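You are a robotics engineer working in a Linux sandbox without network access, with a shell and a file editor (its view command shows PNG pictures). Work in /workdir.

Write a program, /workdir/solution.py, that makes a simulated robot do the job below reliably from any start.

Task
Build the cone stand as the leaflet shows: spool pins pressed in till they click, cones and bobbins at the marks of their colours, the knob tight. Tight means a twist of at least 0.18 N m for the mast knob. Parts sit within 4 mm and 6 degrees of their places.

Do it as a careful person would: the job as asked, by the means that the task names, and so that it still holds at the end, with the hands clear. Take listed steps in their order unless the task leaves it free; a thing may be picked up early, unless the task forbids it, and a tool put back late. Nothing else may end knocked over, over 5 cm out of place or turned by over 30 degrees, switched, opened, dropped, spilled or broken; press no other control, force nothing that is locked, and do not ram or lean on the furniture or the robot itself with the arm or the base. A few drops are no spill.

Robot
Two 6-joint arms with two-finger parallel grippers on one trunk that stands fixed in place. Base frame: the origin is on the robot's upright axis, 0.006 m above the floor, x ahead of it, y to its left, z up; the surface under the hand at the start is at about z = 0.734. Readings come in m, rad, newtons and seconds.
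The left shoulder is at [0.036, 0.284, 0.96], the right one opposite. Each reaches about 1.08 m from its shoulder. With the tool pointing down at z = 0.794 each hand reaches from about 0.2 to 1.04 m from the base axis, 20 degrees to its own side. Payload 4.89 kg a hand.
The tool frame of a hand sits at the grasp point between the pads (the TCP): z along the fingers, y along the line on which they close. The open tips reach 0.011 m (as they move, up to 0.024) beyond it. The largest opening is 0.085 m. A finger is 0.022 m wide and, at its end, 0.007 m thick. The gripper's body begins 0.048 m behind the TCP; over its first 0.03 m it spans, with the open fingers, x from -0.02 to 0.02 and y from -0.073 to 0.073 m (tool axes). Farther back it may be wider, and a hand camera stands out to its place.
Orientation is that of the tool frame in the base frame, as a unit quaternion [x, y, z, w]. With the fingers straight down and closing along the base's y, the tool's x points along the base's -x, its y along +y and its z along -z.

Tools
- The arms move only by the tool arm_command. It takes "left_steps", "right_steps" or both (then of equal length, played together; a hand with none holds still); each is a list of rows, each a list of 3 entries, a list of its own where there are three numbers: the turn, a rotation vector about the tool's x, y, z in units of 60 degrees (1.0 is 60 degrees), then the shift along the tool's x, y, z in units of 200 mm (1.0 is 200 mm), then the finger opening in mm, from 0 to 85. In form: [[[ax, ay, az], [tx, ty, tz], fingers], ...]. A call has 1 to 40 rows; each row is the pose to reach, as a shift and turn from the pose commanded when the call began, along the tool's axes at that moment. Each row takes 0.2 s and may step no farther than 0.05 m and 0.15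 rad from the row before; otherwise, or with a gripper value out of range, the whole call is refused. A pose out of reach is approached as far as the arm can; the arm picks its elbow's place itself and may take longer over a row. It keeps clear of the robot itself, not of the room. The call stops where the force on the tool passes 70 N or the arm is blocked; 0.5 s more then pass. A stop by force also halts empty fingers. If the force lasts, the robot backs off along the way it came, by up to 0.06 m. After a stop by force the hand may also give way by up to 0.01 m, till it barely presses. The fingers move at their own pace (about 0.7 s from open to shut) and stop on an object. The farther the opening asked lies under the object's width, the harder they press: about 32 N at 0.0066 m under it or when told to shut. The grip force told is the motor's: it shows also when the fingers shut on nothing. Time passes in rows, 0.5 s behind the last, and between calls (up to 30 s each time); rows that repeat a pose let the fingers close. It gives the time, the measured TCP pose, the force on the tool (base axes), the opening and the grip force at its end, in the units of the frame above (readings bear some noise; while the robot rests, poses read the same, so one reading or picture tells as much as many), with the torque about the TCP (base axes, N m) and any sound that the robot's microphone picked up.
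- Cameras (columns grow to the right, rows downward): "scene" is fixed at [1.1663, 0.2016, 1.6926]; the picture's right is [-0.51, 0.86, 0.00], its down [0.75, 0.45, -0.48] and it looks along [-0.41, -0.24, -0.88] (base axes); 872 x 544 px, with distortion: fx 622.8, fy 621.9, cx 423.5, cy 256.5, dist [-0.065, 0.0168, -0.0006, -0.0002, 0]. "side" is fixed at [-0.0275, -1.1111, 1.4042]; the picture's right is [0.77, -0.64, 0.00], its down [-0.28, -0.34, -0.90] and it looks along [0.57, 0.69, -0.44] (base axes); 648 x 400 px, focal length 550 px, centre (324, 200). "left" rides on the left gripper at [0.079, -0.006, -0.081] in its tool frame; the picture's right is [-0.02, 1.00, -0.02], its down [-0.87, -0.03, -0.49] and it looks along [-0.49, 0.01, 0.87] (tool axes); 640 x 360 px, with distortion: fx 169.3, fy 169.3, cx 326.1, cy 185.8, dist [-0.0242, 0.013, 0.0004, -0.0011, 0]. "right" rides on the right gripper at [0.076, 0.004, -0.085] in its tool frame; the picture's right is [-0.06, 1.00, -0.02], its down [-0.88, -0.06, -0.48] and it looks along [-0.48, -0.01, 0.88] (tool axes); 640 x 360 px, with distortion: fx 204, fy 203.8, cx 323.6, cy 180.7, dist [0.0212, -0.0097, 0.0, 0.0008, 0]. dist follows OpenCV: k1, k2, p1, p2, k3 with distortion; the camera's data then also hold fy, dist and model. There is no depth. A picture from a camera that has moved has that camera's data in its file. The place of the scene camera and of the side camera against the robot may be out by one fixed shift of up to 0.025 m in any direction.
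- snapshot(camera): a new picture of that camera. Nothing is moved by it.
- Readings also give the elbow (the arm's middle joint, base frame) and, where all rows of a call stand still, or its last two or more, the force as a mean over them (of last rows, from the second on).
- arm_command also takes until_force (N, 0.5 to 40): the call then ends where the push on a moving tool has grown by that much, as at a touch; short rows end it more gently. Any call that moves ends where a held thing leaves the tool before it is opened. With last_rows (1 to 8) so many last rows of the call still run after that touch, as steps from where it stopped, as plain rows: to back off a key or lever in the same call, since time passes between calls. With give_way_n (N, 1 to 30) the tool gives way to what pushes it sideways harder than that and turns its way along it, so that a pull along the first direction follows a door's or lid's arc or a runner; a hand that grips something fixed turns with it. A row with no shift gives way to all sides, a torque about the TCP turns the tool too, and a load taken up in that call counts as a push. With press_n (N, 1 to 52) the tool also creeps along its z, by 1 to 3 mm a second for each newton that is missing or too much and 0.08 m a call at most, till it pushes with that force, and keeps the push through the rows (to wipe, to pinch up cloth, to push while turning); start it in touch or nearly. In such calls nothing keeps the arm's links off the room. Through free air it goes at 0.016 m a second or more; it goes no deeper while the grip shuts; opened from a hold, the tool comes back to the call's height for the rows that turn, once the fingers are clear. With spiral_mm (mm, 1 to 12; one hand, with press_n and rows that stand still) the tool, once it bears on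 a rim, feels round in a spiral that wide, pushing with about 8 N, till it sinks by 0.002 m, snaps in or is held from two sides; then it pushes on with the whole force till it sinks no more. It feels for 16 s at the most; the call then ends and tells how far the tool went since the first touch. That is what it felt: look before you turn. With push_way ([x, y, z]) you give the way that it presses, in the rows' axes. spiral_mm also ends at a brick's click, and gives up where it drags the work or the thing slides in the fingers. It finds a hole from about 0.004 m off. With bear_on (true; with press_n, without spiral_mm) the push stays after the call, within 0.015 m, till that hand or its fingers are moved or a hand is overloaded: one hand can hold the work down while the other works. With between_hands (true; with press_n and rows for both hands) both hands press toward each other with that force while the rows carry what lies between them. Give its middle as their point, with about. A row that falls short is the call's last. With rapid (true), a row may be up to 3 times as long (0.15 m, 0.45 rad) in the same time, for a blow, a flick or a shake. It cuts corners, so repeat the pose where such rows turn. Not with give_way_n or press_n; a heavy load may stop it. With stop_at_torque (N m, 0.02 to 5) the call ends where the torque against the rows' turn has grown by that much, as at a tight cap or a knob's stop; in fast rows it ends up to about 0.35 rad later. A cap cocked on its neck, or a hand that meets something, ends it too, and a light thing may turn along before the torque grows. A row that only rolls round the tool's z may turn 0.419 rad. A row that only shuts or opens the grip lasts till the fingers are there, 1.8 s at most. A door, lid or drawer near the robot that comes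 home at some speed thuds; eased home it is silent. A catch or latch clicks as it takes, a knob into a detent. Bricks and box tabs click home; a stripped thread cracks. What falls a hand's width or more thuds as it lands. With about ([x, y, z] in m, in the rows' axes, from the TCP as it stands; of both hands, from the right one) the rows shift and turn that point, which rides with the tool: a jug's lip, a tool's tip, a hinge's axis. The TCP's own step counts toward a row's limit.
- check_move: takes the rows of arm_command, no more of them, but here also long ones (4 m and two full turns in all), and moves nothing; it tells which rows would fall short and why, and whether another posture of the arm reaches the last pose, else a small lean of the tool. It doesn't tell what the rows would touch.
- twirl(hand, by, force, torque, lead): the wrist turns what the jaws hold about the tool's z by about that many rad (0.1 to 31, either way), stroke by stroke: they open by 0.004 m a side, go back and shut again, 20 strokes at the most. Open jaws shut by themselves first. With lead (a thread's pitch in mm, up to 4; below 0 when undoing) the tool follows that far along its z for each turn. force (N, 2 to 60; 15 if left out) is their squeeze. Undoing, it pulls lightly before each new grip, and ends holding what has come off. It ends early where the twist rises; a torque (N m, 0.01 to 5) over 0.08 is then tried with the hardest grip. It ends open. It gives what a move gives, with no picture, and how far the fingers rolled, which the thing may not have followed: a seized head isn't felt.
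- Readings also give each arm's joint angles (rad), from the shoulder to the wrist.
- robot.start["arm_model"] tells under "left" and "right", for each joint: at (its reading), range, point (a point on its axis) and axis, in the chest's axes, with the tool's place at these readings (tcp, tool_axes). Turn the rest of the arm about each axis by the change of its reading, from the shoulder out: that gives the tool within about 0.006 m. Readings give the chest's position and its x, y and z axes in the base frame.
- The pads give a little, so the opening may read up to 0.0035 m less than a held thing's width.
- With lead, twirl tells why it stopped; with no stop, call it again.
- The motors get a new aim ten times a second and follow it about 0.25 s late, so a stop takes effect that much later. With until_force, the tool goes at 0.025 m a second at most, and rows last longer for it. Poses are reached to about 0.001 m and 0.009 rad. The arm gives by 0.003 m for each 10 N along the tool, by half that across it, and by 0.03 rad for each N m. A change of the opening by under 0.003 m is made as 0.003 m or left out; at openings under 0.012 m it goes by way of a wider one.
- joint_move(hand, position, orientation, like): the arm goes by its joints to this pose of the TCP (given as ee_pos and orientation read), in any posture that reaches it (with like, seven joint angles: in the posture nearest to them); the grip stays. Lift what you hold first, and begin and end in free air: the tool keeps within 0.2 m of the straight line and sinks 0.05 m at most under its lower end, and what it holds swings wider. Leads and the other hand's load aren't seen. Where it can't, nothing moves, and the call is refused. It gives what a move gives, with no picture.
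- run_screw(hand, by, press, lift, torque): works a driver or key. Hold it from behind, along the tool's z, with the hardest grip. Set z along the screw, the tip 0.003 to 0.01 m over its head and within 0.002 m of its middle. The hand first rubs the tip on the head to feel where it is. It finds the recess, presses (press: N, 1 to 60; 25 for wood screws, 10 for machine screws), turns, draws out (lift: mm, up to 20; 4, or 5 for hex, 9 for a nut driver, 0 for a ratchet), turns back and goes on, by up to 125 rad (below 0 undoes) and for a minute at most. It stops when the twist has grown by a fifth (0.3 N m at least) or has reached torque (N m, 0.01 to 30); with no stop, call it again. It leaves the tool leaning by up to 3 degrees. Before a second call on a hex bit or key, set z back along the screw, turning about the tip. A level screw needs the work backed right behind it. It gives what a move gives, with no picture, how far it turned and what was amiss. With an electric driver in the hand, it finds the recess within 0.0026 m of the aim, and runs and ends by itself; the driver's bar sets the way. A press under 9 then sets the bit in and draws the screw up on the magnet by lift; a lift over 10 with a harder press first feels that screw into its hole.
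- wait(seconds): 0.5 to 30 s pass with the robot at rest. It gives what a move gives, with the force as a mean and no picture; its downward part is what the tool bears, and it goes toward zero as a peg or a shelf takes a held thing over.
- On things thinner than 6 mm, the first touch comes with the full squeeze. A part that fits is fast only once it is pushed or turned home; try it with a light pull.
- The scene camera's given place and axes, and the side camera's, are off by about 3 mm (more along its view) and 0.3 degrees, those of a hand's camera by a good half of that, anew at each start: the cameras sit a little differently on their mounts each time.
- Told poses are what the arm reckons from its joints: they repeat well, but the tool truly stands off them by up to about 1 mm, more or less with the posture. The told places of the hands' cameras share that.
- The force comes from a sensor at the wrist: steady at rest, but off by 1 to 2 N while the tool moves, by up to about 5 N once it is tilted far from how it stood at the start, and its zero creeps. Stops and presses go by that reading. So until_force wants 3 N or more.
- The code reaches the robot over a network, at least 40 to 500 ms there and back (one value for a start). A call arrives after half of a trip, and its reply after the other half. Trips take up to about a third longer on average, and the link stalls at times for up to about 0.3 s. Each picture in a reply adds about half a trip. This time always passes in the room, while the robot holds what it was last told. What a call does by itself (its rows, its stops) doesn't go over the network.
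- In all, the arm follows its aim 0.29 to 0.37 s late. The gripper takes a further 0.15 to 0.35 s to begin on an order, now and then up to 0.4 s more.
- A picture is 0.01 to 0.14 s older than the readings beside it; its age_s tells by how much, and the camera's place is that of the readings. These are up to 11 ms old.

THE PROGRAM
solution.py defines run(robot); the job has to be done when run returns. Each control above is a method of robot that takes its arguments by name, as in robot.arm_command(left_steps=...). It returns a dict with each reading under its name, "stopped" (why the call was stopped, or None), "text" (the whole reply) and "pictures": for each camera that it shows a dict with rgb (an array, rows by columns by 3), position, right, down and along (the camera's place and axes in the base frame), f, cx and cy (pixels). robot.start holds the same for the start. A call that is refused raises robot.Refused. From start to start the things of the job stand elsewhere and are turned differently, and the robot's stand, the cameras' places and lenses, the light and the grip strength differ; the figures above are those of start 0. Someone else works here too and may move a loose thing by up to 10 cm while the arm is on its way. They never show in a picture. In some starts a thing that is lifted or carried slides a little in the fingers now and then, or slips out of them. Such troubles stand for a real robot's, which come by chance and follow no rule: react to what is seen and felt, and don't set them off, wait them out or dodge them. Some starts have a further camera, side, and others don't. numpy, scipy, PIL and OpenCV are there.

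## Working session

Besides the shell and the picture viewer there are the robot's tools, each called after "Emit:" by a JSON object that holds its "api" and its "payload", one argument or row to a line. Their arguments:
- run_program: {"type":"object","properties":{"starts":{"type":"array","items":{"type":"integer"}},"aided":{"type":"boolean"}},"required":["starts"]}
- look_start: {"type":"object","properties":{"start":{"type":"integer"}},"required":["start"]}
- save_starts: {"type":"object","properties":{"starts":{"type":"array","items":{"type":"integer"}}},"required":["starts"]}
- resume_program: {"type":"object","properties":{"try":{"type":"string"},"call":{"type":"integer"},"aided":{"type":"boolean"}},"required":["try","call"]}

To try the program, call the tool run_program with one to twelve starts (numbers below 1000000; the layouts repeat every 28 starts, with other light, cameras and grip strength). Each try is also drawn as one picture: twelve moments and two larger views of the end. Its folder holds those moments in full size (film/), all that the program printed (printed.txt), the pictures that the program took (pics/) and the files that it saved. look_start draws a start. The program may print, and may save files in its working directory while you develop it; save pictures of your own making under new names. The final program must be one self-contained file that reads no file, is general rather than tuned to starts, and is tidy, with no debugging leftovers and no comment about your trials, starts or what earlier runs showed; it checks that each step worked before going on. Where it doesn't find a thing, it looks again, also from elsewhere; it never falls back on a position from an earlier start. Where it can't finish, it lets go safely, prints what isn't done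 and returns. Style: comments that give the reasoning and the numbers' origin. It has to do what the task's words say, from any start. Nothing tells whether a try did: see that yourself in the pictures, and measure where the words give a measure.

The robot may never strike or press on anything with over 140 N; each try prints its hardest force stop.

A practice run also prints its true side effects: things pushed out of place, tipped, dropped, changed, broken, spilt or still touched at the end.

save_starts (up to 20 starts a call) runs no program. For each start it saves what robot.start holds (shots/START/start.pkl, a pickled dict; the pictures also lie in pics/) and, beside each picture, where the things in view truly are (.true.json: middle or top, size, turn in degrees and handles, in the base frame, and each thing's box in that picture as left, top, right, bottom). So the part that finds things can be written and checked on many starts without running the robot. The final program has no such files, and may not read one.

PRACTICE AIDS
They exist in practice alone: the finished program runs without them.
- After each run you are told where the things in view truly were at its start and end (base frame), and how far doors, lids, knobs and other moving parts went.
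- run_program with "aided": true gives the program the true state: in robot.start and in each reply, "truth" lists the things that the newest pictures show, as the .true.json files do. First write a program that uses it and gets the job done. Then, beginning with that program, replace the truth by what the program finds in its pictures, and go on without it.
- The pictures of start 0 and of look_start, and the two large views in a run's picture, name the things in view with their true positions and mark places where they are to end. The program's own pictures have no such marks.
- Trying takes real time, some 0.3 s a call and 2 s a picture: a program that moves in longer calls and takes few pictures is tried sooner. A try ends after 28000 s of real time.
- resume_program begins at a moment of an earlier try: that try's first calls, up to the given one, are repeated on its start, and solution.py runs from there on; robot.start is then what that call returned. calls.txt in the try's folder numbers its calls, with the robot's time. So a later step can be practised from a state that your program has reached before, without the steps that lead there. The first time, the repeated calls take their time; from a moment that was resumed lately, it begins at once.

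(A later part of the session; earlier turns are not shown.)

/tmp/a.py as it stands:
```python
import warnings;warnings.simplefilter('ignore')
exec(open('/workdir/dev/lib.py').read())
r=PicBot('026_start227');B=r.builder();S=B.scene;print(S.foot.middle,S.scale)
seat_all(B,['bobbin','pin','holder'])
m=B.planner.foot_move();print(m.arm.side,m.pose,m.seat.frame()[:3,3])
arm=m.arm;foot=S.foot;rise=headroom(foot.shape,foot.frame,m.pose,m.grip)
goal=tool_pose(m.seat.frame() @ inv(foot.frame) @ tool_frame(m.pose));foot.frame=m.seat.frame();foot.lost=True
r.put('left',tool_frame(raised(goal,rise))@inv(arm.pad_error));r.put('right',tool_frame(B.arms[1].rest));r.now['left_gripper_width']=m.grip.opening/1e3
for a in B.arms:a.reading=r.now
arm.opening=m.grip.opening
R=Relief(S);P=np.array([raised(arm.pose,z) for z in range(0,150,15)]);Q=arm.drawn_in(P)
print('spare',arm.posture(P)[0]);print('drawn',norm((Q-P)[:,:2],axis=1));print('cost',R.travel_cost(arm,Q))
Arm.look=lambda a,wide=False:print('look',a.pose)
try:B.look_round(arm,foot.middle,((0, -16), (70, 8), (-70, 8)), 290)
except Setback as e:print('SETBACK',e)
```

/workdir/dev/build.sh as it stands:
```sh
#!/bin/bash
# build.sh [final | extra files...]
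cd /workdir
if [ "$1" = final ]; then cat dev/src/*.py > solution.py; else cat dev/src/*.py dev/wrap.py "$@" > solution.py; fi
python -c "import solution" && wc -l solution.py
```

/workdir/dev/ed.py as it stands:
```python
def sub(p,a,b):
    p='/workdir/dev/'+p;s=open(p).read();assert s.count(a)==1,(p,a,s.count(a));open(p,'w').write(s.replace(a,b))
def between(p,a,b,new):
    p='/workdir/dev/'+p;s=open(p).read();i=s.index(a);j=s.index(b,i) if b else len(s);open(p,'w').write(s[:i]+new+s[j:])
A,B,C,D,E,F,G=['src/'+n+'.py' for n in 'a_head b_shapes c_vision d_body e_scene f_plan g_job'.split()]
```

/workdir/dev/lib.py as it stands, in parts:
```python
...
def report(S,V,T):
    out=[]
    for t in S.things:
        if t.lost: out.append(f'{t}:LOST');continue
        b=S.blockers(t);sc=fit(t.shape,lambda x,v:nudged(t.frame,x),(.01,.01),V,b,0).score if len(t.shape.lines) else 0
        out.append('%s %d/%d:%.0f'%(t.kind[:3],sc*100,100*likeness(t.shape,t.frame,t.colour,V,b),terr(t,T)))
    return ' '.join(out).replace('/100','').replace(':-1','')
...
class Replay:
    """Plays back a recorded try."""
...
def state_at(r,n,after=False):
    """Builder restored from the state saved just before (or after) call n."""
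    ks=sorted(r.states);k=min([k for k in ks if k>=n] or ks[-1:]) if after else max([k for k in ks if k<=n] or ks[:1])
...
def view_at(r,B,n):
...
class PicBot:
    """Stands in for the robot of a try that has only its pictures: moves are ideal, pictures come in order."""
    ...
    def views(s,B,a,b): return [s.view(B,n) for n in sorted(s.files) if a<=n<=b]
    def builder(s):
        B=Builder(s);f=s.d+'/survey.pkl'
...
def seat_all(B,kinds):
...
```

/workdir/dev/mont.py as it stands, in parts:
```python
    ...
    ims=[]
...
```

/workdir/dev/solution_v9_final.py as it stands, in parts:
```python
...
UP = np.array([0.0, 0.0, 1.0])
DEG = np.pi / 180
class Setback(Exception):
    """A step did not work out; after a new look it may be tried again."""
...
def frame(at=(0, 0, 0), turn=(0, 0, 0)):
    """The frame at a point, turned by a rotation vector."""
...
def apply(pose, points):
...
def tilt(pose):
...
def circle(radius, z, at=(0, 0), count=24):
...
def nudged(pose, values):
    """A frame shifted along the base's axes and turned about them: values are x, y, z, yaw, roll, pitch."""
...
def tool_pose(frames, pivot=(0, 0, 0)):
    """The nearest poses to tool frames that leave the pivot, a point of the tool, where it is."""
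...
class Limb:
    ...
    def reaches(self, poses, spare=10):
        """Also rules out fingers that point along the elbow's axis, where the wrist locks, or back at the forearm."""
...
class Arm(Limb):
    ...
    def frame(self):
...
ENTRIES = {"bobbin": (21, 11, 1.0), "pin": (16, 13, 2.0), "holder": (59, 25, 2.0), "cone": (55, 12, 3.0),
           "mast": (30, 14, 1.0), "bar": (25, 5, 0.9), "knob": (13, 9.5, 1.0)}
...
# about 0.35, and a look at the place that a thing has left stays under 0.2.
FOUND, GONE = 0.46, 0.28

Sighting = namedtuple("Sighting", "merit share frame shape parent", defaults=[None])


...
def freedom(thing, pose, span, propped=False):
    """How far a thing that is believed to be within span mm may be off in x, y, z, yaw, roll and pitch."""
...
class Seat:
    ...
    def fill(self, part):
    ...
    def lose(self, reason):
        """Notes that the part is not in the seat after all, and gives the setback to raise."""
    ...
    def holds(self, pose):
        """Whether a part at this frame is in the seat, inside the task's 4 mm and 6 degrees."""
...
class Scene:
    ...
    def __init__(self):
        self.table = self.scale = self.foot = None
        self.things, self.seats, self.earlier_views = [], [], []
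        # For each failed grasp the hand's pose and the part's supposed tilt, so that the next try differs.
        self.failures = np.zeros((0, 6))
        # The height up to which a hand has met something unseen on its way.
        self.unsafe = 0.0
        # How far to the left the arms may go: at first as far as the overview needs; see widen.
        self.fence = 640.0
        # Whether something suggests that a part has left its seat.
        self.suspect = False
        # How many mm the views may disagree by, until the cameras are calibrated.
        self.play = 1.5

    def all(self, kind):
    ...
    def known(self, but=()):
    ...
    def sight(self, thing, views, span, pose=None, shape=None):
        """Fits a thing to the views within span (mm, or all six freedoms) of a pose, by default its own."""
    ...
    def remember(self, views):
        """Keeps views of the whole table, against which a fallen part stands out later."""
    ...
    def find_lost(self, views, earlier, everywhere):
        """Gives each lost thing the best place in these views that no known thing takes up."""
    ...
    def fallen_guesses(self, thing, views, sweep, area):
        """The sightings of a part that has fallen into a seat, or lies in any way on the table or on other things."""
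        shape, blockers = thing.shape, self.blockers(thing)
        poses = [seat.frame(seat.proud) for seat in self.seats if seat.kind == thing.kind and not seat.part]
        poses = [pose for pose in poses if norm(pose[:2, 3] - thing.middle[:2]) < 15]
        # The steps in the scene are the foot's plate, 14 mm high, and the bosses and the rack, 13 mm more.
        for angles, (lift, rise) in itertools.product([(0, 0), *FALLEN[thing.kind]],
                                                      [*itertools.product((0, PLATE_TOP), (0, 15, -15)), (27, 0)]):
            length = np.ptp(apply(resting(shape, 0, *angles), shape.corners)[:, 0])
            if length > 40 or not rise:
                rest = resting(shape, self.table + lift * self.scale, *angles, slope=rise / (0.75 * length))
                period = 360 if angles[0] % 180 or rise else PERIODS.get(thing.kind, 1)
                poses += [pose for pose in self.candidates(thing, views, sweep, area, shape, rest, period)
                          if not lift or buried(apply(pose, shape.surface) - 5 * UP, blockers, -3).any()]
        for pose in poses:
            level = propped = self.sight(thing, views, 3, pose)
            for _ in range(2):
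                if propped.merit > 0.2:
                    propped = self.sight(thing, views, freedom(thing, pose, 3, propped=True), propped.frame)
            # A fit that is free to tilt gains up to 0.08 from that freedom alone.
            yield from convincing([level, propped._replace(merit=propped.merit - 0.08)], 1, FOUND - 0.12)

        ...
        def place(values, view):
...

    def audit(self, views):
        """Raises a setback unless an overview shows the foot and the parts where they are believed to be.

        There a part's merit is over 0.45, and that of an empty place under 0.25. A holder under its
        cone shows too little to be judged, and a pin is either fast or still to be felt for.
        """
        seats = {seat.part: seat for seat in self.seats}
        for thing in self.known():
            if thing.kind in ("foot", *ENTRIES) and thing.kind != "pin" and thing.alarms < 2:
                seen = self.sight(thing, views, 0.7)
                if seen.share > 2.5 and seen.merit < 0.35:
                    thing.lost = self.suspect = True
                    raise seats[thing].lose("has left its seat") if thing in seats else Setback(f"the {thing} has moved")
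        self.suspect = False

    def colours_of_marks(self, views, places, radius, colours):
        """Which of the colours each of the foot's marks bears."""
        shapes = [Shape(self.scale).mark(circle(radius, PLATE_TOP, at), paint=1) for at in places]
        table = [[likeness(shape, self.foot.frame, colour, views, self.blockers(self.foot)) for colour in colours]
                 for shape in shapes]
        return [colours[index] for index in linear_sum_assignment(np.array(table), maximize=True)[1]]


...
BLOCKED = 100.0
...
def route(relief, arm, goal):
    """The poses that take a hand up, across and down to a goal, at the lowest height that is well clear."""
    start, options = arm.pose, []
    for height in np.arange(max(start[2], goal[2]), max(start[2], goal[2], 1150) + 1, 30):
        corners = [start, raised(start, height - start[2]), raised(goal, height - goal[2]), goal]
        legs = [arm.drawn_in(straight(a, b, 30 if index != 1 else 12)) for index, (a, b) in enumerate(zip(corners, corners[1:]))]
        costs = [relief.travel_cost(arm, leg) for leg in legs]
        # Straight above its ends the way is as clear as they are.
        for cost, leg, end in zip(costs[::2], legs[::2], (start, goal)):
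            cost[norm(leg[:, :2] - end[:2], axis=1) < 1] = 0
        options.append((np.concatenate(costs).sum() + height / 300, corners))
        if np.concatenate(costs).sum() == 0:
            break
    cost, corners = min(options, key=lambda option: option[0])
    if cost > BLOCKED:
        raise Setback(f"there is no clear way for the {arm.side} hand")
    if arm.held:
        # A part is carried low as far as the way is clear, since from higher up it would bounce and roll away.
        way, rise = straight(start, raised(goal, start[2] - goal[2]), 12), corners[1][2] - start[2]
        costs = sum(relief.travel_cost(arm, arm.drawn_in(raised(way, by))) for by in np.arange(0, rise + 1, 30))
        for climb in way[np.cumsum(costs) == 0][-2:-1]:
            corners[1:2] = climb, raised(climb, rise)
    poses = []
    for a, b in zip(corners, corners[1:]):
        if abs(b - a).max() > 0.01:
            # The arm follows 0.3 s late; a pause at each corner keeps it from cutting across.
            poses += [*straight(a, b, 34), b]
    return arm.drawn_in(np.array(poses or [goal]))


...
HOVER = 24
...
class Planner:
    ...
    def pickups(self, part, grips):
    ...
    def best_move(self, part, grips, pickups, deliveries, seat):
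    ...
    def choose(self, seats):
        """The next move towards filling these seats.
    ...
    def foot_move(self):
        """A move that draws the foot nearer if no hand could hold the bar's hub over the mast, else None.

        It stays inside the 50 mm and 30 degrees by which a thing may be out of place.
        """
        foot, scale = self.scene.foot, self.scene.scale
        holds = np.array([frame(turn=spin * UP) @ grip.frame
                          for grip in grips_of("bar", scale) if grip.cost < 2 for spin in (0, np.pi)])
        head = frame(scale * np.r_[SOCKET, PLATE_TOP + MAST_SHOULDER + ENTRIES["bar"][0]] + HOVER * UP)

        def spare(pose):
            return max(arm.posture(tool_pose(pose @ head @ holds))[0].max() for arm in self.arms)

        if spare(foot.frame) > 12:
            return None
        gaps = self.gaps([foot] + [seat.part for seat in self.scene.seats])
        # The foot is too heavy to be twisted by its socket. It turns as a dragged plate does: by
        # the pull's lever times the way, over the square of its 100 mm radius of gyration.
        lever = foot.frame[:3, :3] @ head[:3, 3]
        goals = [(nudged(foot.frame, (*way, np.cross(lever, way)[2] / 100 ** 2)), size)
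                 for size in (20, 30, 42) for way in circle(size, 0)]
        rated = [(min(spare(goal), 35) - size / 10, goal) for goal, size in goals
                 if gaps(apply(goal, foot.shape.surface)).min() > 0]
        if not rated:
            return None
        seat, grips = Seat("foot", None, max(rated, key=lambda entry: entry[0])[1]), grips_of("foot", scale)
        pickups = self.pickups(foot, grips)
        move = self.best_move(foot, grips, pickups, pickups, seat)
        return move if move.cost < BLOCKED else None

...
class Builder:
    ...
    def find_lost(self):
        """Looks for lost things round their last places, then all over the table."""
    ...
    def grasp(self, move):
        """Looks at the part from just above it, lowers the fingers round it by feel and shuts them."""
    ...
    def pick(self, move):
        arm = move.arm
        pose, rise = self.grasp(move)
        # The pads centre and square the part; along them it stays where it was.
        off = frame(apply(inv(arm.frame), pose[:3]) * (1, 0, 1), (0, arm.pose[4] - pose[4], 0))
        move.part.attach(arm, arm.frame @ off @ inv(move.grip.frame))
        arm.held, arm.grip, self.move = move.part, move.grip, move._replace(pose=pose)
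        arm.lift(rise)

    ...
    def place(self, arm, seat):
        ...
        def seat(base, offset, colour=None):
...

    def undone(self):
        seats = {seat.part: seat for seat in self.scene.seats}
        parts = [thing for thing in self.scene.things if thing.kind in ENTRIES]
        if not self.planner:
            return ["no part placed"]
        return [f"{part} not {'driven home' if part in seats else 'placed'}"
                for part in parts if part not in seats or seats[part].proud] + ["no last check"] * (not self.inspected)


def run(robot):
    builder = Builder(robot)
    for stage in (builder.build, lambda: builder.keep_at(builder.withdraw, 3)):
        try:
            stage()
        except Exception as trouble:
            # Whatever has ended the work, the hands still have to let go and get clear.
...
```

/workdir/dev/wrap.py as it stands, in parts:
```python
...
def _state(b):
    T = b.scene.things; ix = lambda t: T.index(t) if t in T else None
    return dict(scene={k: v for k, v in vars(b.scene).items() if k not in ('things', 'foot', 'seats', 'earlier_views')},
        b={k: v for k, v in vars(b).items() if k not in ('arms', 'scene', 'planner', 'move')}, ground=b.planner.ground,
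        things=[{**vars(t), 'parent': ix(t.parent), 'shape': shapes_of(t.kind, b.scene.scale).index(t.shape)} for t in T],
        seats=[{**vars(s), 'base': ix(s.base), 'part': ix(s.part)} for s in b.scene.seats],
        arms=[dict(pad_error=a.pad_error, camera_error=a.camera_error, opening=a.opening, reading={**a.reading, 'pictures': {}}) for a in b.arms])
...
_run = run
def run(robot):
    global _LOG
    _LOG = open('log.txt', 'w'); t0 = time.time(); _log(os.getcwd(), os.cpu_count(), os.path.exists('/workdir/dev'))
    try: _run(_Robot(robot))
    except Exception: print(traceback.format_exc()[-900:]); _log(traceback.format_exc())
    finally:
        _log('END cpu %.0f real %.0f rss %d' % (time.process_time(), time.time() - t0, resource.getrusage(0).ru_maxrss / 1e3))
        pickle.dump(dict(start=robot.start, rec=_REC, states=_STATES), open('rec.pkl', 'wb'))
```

```bash
cd /workdir && export OMP_NUM_THREADS=1; python - <<'E'
import sys;sys.path.insert(0,'dev')
from ed import *
sub(F,'''        # Straight above its ends the way is as clear as they are.
        for cost, leg, end in zip(costs[::2], legs[::2], (start, goal)):
            cost[norm(leg[:, :2] - end[:2], axis=1) < 1] = 0
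''','''        # Straight above its ends the way is as clear as they are.
        for cost, leg, end in zip(costs[::2], legs[::2], (start, goal)):
            cost[norm(leg[:, :2] - end[:2], axis=1) < 1] = 0
        # Near full reach the way up bends inward; as the only way out, it is still never ruled out.
        costs[0] = [min(costs[0].sum(), BLOCKED / 2)]
''')
sub(G,'''        pickups = self.pickups(foot, grips)
        move = self.best_move(foot, grips, pickups, pickups, seat)
''','''        # What stands on the foot goes along with it, so at the goal only the reach is in question.
        ends = tool_pose(seat.frame(2 * HOVER) @ np.array([grip.frame for grip in grips]))
        arrivals = [(5 * ~arm.reaches(ends), ends) for arm in self.arms]
        move = self.best_move(foot, grips, self.pickups(foot, grips), arrivals, seat)
''')
E
python /tmp/a.py
cat > /tmp/b.py <<'E'
import warnings;warnings.simplefilter('ignore')
exec(open('/workdir/dev/lib.py').read())
r=PicBot('026_start220');B=r.builder();S=B.scene
seat_all(B,['bobbin','pin','holder','cone']);S.remember(r.views(B,416,439));seat_all(B,['mast','bar','knob'])
cone=[t for t in S.things if str(t)=='green cone'][0];seat=[s for s in S.seats if s.part is cone][0]
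V=r.views(B,594,618)
print([(str(t),round(S.sight(t,V,.7).merit,2),round(S.sight(t,V,.7).share,1)) for t in S.things if t.kind in('cone','holder')])
try:S.audit(V)
except Setback as e:print(e)
W=r.views(B,620,642)
t=time.time();res=[]
for rise in (20,40,60):
  for lean in (0,15,30):
    for d in circle(lean*DEG,0,count=8 if lean else 1):
        p=nudged(seat.frame(rise),(0,0,0,0,*d[:2]));s=S.sight(cone,W,(4,4,8,1e-4,.1,.1),p);m0=s.merit
        for _ in range(2):s=S.sight(cone,W,freedom(cone,p,3,True),s.frame)
        res.append((s.merit,m0,rise,lean,apply(s.frame,cone.shape.height/2*UP),tilt(s.frame)/DEG,s.share))
print(time.time()-t)
for x in sorted(res,key=lambda x:-x[0])[:12]:print(*[np.round(y,2) for y in x])
E
python /tmp/b.py
```

```text
[866.4   28.   770.41] 1.0128431159179712
left [916.4   27.05 794.17  -0.02   0.31] [866.4  -14.   748.12]
spare [25.91 24.21 22.23 19.98 17.45 14.65 11.58  8.24  4.64  0.78]
drawn [0.   0.   0.   0.   0.   0.   0.   0.   2.41 6.38]
cost [105.1 105.1 105.1   5.1   0.    0.    0.    0.    0.    0. ]
look [771.2   37.44 957.18  -0.49  -0.28]
look [836.33 -23.64 963.89   0.73   0.14]
look [856.97  17.02 963.89  -1.72   0.14]
[('red cone', np.float64(0.81), 7.3), ('yellow cone', np.float64(0.78), 6.2), ('green cone', np.float64(0.33), 6.9), ('blue cone', np.float64(0.79), 7.1), ('holder', np.float64(0.52), 1.6), ('holder', np.float64(0.56), 1.4), ('holder', np.float64(0.19), 1.2), ('holder', np.float64(0.56), 1.2)]
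the green cone has left its seat
21.004324436187744
0.75 0.31 60 30 [868.78 -93.99 869.69] 22.27 6.95
0.75 0.75 60 15 [868.82 -94.04 869.66] 22.15 6.96
0.75 0.73 60 30 [868.81 -94.03 869.65] 22.15 6.97
0.75 0.75 40 15 [868.82 -94.04 869.65] 22.15 6.96
0.75 0.75 40 30 [868.81 -94.03 869.64] 22.15 6.97
0.75 0.75 40 15 [868.81 -94.04 869.65] 22.13 6.97
0.75 0.75 60 15 [868.8  -94.04 869.66] 22.14 6.97
0.75 0.54 60 15 [868.84 -94.04 869.67] 22.19 6.96
0.75 0.63 60 30 [868.81 -94.03 869.67] 22.17 6.95
0.75 0.3 40 30 [868.71 -94.   869.65] 22.42 6.96
0.5 0.47 20 15 [ 861.5  -103.12  852.18] 10.69 7.53
0.5 0.49 20 15 [ 864.58 -102.02  849.34] 16.01 7.45
```

```bash
cd /workdir && export OMP_NUM_THREADS=1; python - <<'E'
import re,glob,collections,numpy as np
D=collections.defaultdict(list)
for f in glob.glob('runs/023_*/log.txt')+glob.glob('runs/022_start1[89][07]/log.txt'):
    for l in open(f):
        if 'AUDIT' in l:
            for k,m,s in re.findall(r'(\w+) (-?\d+)/([\d.]+)',l):
                if float(s)>2.5:D[k].append(int(m))
for k,v in D.items():print(k,len(v),sorted(v)[:10],np.median(v))
E
python - <<'E'
import sys;sys.path.insert(0,'dev')
from ed import *
sub(E,'''        """The sightings of a part that has fallen into a seat, or lies in any way on the table or on other things."""
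''','''        """The sightings of a part that has fallen into or onto a seat, or lies in any way on the table or on other things."""
''')
sub(E,'''        # The steps in the scene are''','''        if thing.kind in ("holder", "cone"):
            # These may also hang cocked part way up a pin.
            perches = [nudged(pose, (0, 0, rise, 0, *lean[:2])) for pose in poses
                       for rise in (20, 45) for lean in circle(15 * DEG, 0, count=8)]
            poses += [self.sight(thing, views, (4, 4, 8, 1e-4, 0.1, 0.1), perch).frame for perch in perches]
        # The steps in the scene are''')
E
cat > /tmp/b.py <<'E'
import warnings;warnings.simplefilter('ignore')
exec(open('/workdir/dev/lib.py').read())
r=PicBot('026_start220');B=r.builder();S=B.scene
seat_all(B,['bobbin','pin','holder','cone']);S.remember(r.views(B,416,439));seat_all(B,['mast','bar','knob'])
B.foot_drawn=True
pickle.dump(dict(start=r.start,state=_state(B),views=[{**{k:x for k,x in vars(v).items() if k in('rgb','focal','centre','lens','size','camera','side','tool')},'hand':[s.corners for s in v.hand]} for v in S.earlier_views]),open('/workdir/dev/resume.pkl','wb'))
cone=[t for t in S.things if str(t)=='green cone'][0];seat=[s for s in S.seats if s.part is cone][0]
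V=r.views(B,594,618)
y=[t for t in S.things if str(t)=='yellow cone'][0]
print('merit if the model is off by',[(z,round(S.sight(y,V,.7,frame(-z*UP)@y.frame).merit,2)) for z in (0,3,5,8,12,20,30)])
try:S.audit(V)
except Setback as e:print(e)
W=r.views(B,620,642)
t=time.time();S.find_lost(W,S.earlier_views,False);print(time.time()-t,cone.lost,cone.middle,tilt(cone.frame)/DEG)
try:m=B.planner.choose([seat]);print(m.cost,m.arm.side,m.part,m.pose,m.seat.base,m.grip.frame[:3,3])
except Setback as e:print(e)
E
python /tmp/b.py
```

```text
foo 35 [66, 69, 70, 71, 71, 71, 71, 71, 71, 71] 73.0
mas 29 [52, 52, 52, 55, 57, 58, 59, 62, 62, 64] 68.0
con 138 [72, 72, 73, 73, 74, 75, 75, 75, 75, 75] 81.0
bar 33 [26, 27, 50, 53, 55, 60, 61, 61, 61, 63] 69.0
kno 28 [64, 64, 66, 67, 68, 70, 72, 74, 75, 76] 90.0
bob 59 [21, 62, 64, 64, 64, 65, 65, 65, 66, 67] 77.0
hol 18 [0, 0, 62, 71, 72, 73, 74, 74, 74, 74] 74.0
merit if the model is off by [(0, np.float64(0.78)), (3, np.float64(0.68)), (5, np.float64(0.66)), (8, np.float64(0.63)), (12, np.float64(0.61)), (20, np.float64(0.48)), (30, np.float64(0.44))]
the green cone has left its seat
48.53180646896362 False [868.81 -94.04 869.66] 22.070485252560538
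14.797400092987434 right green cone [867.71 -91.61 895.29   0.54   0.5 ] pin [-8.49  0.   72.99]
```

```bash
cd /workdir && export OMP_NUM_THREADS=1; python - <<'E'
import sys;sys.path.insert(0,'dev')
from ed import *
sub(E,'''FOUND, GONE = 0.46, 0.28
''','''FOUND, GONE = 0.46, 0.28
# How far a part that hangs cocked on a pin may be from the nearest of the poses that are tried; see freedom.
COCKED = (4, 4, 8, 1e-4, 0.1, 0.1)
''')
sub(E,'''(4, 4, 8, 1e-4, 0.1, 0.1), perch)''','''COCKED, perch)''')
sub(E,'''        # Whether something suggests that a part has left its seat.
        self.suspect = False
''','''        # Whether something suggests that a part has left its seat, and what the last audit did not see in place.
        self.suspect, self.unconfirmed = False, []
''')
between(E,'    def audit(self','    def colours_of_marks','''    def misplaced(self, thing, seat, views):
        """Whether an overview shows that a thing is not where it is believed to be.

        There a part's merit is over 0.45, and that of an empty place under 0.25. A holder under its cone shows
        too little to be judged. A cone a little way up its pin keeps most of its merit, so it is also fitted freely.
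        """
        seen = self.sight(thing, views, 0.7)
        if seen.share < 2.5:
            return False
        if seat and thing.kind == "cone":
            free = self.sight(thing, views, COCKED)
            if free.merit > seen.merit + 0.05 and not seat.holds(free.frame):
                return True
        return seen.merit < 0.35

    def audit(self, views):
        """Raises a setback for the foot or a part that is out of place. A pin is either fast or still to be felt for.

        What two searches have found nowhere else is left alone, but is named in the closing report.
        """
        seats = {seat.part: seat for seat in self.seats}
        self.unconfirmed = [thing for thing in self.known(self.all("pin"))
                            if thing.kind in ("foot", *ENTRIES) and self.misplaced(thing, seats.get(thing), views)]
        for thing in self.unconfirmed:
            if thing.alarms < 2:
                thing.lost = self.suspect = True
                raise seats[thing].lose("has left its seat") if thing in seats else Setback(f"the {thing} has moved")
        self.suspect = False

''')
sub(G,'''        pose, rise = self.grasp(move)
        # The pads centre and square''','''        pose, rise = self.grasp(move)
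        if not move.seat.holds(move.part.frame):
            # A part that was hard to see here need not be so in its next place.
            move.part.alarms = 0
        # The pads centre and square''')
between(G,'    def undone(self):','def run(robot)','''    def undone(self):
        if not self.planner:
            return ["no part placed"]
        seats, faults = {seat.part: seat for seat in self.scene.seats}, []
        for part in [thing for thing in self.scene.things if thing.kind in ENTRIES]:
            if part not in seats:
                faults.append(f"{part} not placed")
            elif seats[part].proud:
                faults.append(f"{part} not driven home")
            elif part in self.scene.unconfirmed:
                faults.append(f"{part} not seen in its seat")
        return faults + ["no last check"] * (not self.inspected)


''')
sub('wrap.py',"('things', 'foot', 'seats', 'earlier_views')","('things', 'foot', 'seats', 'earlier_views', 'unconfirmed')")
E
cat > /tmp/c.py <<'E'
import warnings;warnings.simplefilter('ignore')
exec(open('/workdir/dev/lib.py').read())
for run in sys.argv[1:]:
    r=Replay(run);B=state_at(r,9999);S=B.scene;V=[view_at(r,B,n) for n in sorted(r.files)[-12:]];out=[]
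    for seat in S.seats:
        if seat.kind=='cone':
            t=seat.part;a=S.sight(t,V,.7);f=S.sight(t,V,COCKED);off=inv(seat.frame())@f.frame
            out.append('%.2f/%.2f xy%.1f z%.1f t%.1f %s'%(a.merit,f.merit,norm(off[:2,3]),off[2,3],tilt(off)/DEG,'ALARM' if S.misplaced(t,seat,V) else ''))
    L=seat=[s for s in S.seats if s.kind=='cone'][1];keep=seat.local;det=''
    for z in (5,8,12,20,30):
        seat.local=frame(-z*UP)@keep;seat.fill(seat.part);det+='Y' if S.misplaced(seat.part,seat,V) else '-'
    print(run[-3:],'|'.join(out),det,flush=True)
E
python /tmp/c.py 023_start188 023_start192 023_start193 & python /tmp/c.py 023_start194 023_start195 023_start196 &  python /tmp/c.py 023_start197 023_start198 023_start199 023_start200; wait
```

```text
197 0.84/0.84 xy0.4 z0.2 t0.1 |0.80/0.82 xy0.6 z0.7 t0.3 |0.73/0.74 xy0.4 z0.6 t0.2 |0.75/0.76 xy0.9 z0.4 t0.2  YYYYY
194 0.91/0.91 xy1.4 z-0.5 t0.4 |0.87/0.88 xy1.0 z0.0 t0.3 |0.83/0.83 xy0.1 z-0.1 t0.5 |0.86/0.86 xy0.3 z-0.1 t0.3  YYYYY
188 0.85/0.86 xy0.3 z0.4 t0.2 |0.83/0.85 xy1.6 z0.8 t0.1 |0.82/0.83 xy0.7 z0.5 t0.3 |0.87/0.89 xy0.1 z0.5 t0.3  YYYYY
198 0.84/0.84 xy0.8 z-0.1 t0.5 |0.83/0.83 xy1.1 z0.2 t0.3 |0.78/0.79 xy0.3 z0.3 t0.2 |0.79/0.80 xy0.5 z0.0 t0.2  YYYYY
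195 0.86/0.87 xy1.8 z0.3 t0.3 |0.84/0.85 xy0.3 z0.6 t0.2 |0.77/0.78 xy0.9 z0.2 t0.1 |0.81/0.82 xy0.4 z0.1 t0.1  YYYYY
192 0.81/0.81 xy1.0 z-0.0 t0.2 |0.76/0.76 xy1.3 z0.3 t0.3 |0.76/0.76 xy0.8 z0.3 t0.3 |0.78/0.79 xy0.2 z0.3 t0.3  YYYYY
199 0.80/0.81 xy1.1 z0.2 t0.3 |0.80/0.81 xy0.8 z0.5 t0.3 |0.75/0.76 xy1.1 z0.4 t0.1 |0.80/0.80 xy0.3 z0.3 t0.2  YYYYY
196 0.81/0.83 xy0.4 z0.8 t0.1 |0.78/0.80 xy0.9 z0.9 t0.3 |0.78/0.79 xy0.8 z0.6 t0.4 |0.83/0.84 xy0.5 z0.1 t0.2  YYYYY
193 0.77/0.78 xy0.9 z0.2 t0.1 |0.85/0.86 xy0.5 z0.2 t0.1 |0.85/0.85 xy0.9 z-0.0 t0.1 |0.86/0.86 xy0.8 z0.0 t0.1  YYYYY
200 0.87/0.87 xy0.3 z-0.3 t0.3 |0.82/0.82 xy0.6 z0.1 t0.1 |0.79/0.79 xy0.5 z-0.2 t0.2 |0.85/0.85 xy0.9 z0.2 t0.1  YYYYY
```

```bash
cd /workdir && sed -i '/b.tighten/d' dev/x_resume.py && dev/build.sh dev/x_resume.py
```

```text
2433 solution.py
```

Emit:
{"api": "resume_program", "payload": {
  "try": "026_start220",
  "call": 537
}}

```text
start 220: the program ran to its end; ended at 2103 s after 273 calls; force stops 0; side effects: none; picture: runs/030_start220/film.png
truly, at the start (base frame, m): cone stand foot middle [0.847, -0.074, 0.761], turned -75.0 degrees; cone holder middle [0.791, -0.369, 0.757], turned 42.0 degrees; thread cone middle [0.786, 0.115, 0.788], turned 178.0 degrees; cone holder middle [0.647, -0.334, 0.757], turned 97.0 degrees; thread cone middle [0.681, 0.238, 0.788], turned -112.0 degrees; cone holder middle [0.614, -0.051, 0.757], turned -146.0 degrees; thread cone middle [0.669, 0.125, 0.788], turned -63.0 degrees; cone holder middle [0.769, -0.279, 0.757], turned 18.0 degrees; thread cone middle [0.907, 0.255, 0.788], turned 56.0 degrees; wound bobbin middle [0.681, -0.169, 0.746], turned -176.0 degrees; wound bobbin middle [0.61, 0.133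, 0.746], turned 83.0 degrees; guide mast middle [0.966, -0.493, 0.837], turned 93.0 degrees; thread guide bar middle [0.901, 0.339, 0.758], turned -17.0 degrees; spool pin middle [0.957, -0.331, 0.781], turned -167.0 degrees; spool pin middle [0.959, -0.37, 0.781], turned -114.0 degrees; spool pin middle [0.961, -0.409, 0.781], turned -67.0 degrees
truly, at the end (base frame, m): cone stand foot middle [0.847, -0.074, 0.761], turned -75.0 degrees; cone holder middle [0.816, 0.036, 0.786], turned 10.0 degrees; thread cone middle [0.816, 0.036, 0.821], turned 143.0 degrees; cone holder middle [0.836, -0.038, 0.786], turned 157.0 degrees; thread cone middle [0.836, -0.038, 0.821], turned -77.0 degrees; cone holder middle [0.874, -0.184, 0.786], turned 146.0 degrees; thread cone middle [0.855, -0.111, 0.821], turned -28.0 degrees; cone holder middle [0.855, -0.111, 0.786], turned -10.0 degrees; thread cone middle [0.874, -0.184, 0.821], turned 100.0 degrees; wound bobbin middle [0.777, -0.014, 0.759], turned -176.0 degrees; wound bobbin middle [0.815, -0.16, 0.759], turned -82.0 degrees; guide mast middle [0.898, -0.061, 0.846], turned 105.0 degrees; thread guide bar middle [0.897, -0.061, 0.92], turned -77.0 degrees; spool pin middle [0.855, -0.111, 0.79], turned 6.0 degrees; mast knob middle [0.898, -0.061, 0.933], turned 170.0 degrees
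Setback: the green cone has left its seat
Setback: the holder has left its seat
Setback: the holder is not where it was
Setback: no hand can get at the next holder or its place
Setback: no hand can get at the next holder or its place
Setback: the green cone is not where it was
Not done: no last check
```

```bash
cd /workdir; grep -v "refresh" runs/030_start220/log.txt | cut -c1-210 | awk '/cmd/{c++; if(c>3) next} !/cmd/{c=0} {print}' | head -70
```

```text
[0 0s] /workdir/runs/030_start220 2 True
[26 1444s] SETBACK the green cone has left its seat
[26 1444s] AUDIT foo 73/4.2 mas 58/2.0 con 81/7.4 con 83/7.3 con 78/6.2 con 81/6.2 con 33/6.7 con 36/6.7 con 79/7.1 con 80/7.0 bar 67/2.6 hol 47/1.6 hol 52/1.4 hol 20/1.3 hol 54/1.2 kno 82/1.7 bob 67/5.8 bob 75
[49 1491s] things green cone [ 858. -109.  825.]; cpu 58
[75 1563s] SETBACK the holder has left its seat
[75 1563s] AUDIT foo 73/4.2 mas 70/1.3 con 81/7.3 con 83/7.3 con 78/6.3 con 80/6.3 con 76/4.4 con 79/7.1 con 81/7.1 bar 67/2.6 hol 48/1.6 hol 48/1.5 hol 24/5.9 hol 53/1.3 kno 85/1.7 bob 65/5.7 bob 75/5.7
[98 1611s] things holder [ 857. -110.  813.]; cpu 85
[125 1676s] AUDIT foo 73/4.6 mas 70/1.3 con 81/7.3 con 83/7.3 con 79/6.2 con 81/6.2 con 76/4.4 con 80/7.0 con 81/7.0 bar 68/2.6 hol 46/1.6 hol 53/1.4 hol 63/2.8 hol 51/1.3 kno 81/1.7 bob 66/5.8 bob 72/5.7
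[125 1676s] MOVE right green cone cost 13.0 yaw -149 lean -28 grip [ 8.  0. 73.] -> None [ 710. -218.  741.] cpu 94
[129 1696s]   cmd {'until_force': 7} -  z 0.895 F [-0.5, 2.1, -2.0] Tz -0.14 w 0.0604
[131 1699s]   picked w 46.4 of 46.2 merit 0.87 
[134 1707s]   grip [-0.12  0.1   0.  ] s0.39 sh1.00 [3.81 0.4  0.  ] s0.42 sh1.00 
[135 1710s]   cmd {'until_force': 5} l changed by as much as was asked; the comman  z 0.8177 F [2.0, -0.9, 5.2] Tz 0.0 w 0.0464
[135 1710s]   THREAD cone calls 1 gap 4.3
[137 1713s] MOVE right holder cost 1.2 yaw 15 lean 21 grip [-4.  0. 44.] -> None [ 610. -143.  741.] cpu 99
[139 1721s] SETBACK the holder is not where it was
[162 1768s] things holder [ 855. -110.  775.]; cpu 121
[162 1768s] SETBACK no hand can get at the next holder or its place
[184 1842s] things holder [ 855. -110.  775.]; cpu 162
[184 1842s] SETBACK no hand can get at the next holder or its place
[206 1916s] things holder [ 855. -110.  771.]; cpu 204
[206 1916s] MOVE right green cone cost 0.6 yaw 0 lean 6 grip [-1.  0. 91.] -> pin [ 855. -111.  774.] cpu 205
[208 1947s] SETBACK the green cone is not where it was
[232 1993s] things green cone [ 715. -213.  741.]; cpu 243
[232 1993s] MOVE right green cone cost 0.6 yaw 0 lean 6 grip [-1.  0. 91.] -> pin [ 855. -111.  774.] cpu 244
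[235 2030s]   cmd {'until_force': 7} -  z 0.8313 F [-1.4, 0.0, -0.7] Tz 0.0 w 0.0564
[237 2034s]   picked w 43.6 of 42.8 merit 0.93 
[239 2038s]   grip [-0.29 -0.15 -0.  ] s0.59 sh0.93 [-0.36 -0.15 -0.  ] s0.59 sh0.93 
[240 2046s]   cmd {'until_force': 5} l changed by as much as was asked; the comman  z 0.8645 F [-0.6, 0.1, -0.3] Tz -0.03 w 0.0436
[240 2046s]   THREAD cone calls 1 gap 0.0
[243 2049s]   confirm green cone m0.82 sh1.00 [0.43 0.07 0.56] t0.0 
[271 2096s] AUDIT foo 74/4.2 mas 71/2.0 con 82/7.4 con 83/7.4 con 78/6.2 con 82/6.1 con 73/6.7 con 75/6.7 con 79/7.0 con 81/7.0 bar 69/2.6 hol 49/1.6 hol 54/1.3 hol 52/1.3 hol 53/1.2 kno 80/1.7 bob 65/5.8 bob 7
[273 2103s] END cpu 248 real 633 rss 362
```

```bash
cd /workdir && dev/build.sh final && md5sum solution.py && rm -rf dev/src_v10 && cp -r dev/src dev/src_v10 && awk 'length>132' solution.py | head; diff dev/solution_v9_final.py solution.py | grep '^>' | cut -c1-150
```

```text
2316 solution.py
f3afd941fdee26750302edd739aa6bb1  solution.py
> # How far a part that hangs cocked on a pin may be from the nearest of the poses that are tried; see freedom.
> COCKED = (4, 4, 8, 1e-4, 0.1, 0.1)
>         # Whether something suggests that a part has left its seat, and what the last audit did not see in place.
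>         self.suspect, self.unconfirmed = False, []
>         """The sightings of a part that has fallen into or onto a seat, or lies in any way on the table or on other things."""
>         if thing.kind in ("holder", "cone"):
>             # These may also hang cocked part way up a pin.
>             perches = [nudged(pose, (0, 0, rise, 0, *lean[:2])) for pose in poses
>                        for rise in (20, 45) for lean in circle(15 * DEG, 0, count=8)]
>             poses += [self.sight(thing, views, COCKED, perch).frame for perch in perches]
>     def misplaced(self, thing, seat, views):
>         """Whether an overview shows that a thing is not where it is believed to be.
> 
>         There a part's merit is over 0.45, and that of an empty place under 0.25. A holder under its cone shows
>         too little to be judged. A cone a little way up its pin keeps most of its merit, so it is also fitted freely.
>         """
>         seen = self.sight(thing, views, 0.7)
>         if seen.share < 2.5:
>             return False
>         if seat and thing.kind == "cone":
>             free = self.sight(thing, views, COCKED)
>             if free.merit > seen.merit + 0.05 and not seat.holds(free.frame):
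>                 return True
>         return seen.merit < 0.35
> 
>         """Raises a setback for the foot or a part that is out of place. A pin is either fast or still to be felt for.
>         What two searches have found nowhere else is left alone, but is named in the closing report.
>         self.unconfirmed = [thing for thing in self.known(self.all("pin"))
>                             if thing.kind in ("foot", *ENTRIES) and self.misplaced(thing, seats.get(thing), views)]
>         for thing in self.unconfirmed:
>             if thing.alarms < 2:
>                 thing.lost = self.suspect = True
>                 raise seats[thing].lose("has left its seat") if thing in seats else Setback(f"the {thing} has moved")
>         # Near full reach the way up bends inward; as the only way out, it is still never ruled out.
>         costs[0] = [min(costs[0].sum(), BLOCKED / 2)]
>         # What stands on the foot goes along with it, so at the goal only the reach is in question.
>         ends = tool_pose(seat.frame(2 * HOVER) @ np.array([grip.frame for grip in grips]))
>         arrivals = [(5 * ~arm.reaches(ends), ends) for arm in self.arms]
>         move = self.best_move(foot, grips, self.pickups(foot, grips), arrivals, seat)
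>         if not move.seat.holds(move.part.frame):
>             # A part that was hard to see here need not be so in its next place.
>             move.part.alarms = 0
>         seats, faults = {seat.part: seat for seat in self.scene.seats}, []
>         for part in [thing for thing in self.scene.things if thing.kind in ENTRIES]:
>             if part not in seats:
>                 faults.append(f"{part} not placed")
>             elif seats[part].proud:
>                 faults.append(f"{part} not driven home")
>             elif part in self.scene.unconfirmed:
>                 faults.append(f"{part} not seen in its seat")
>         return faults + ["no last check"] * (not self.inspected)
```

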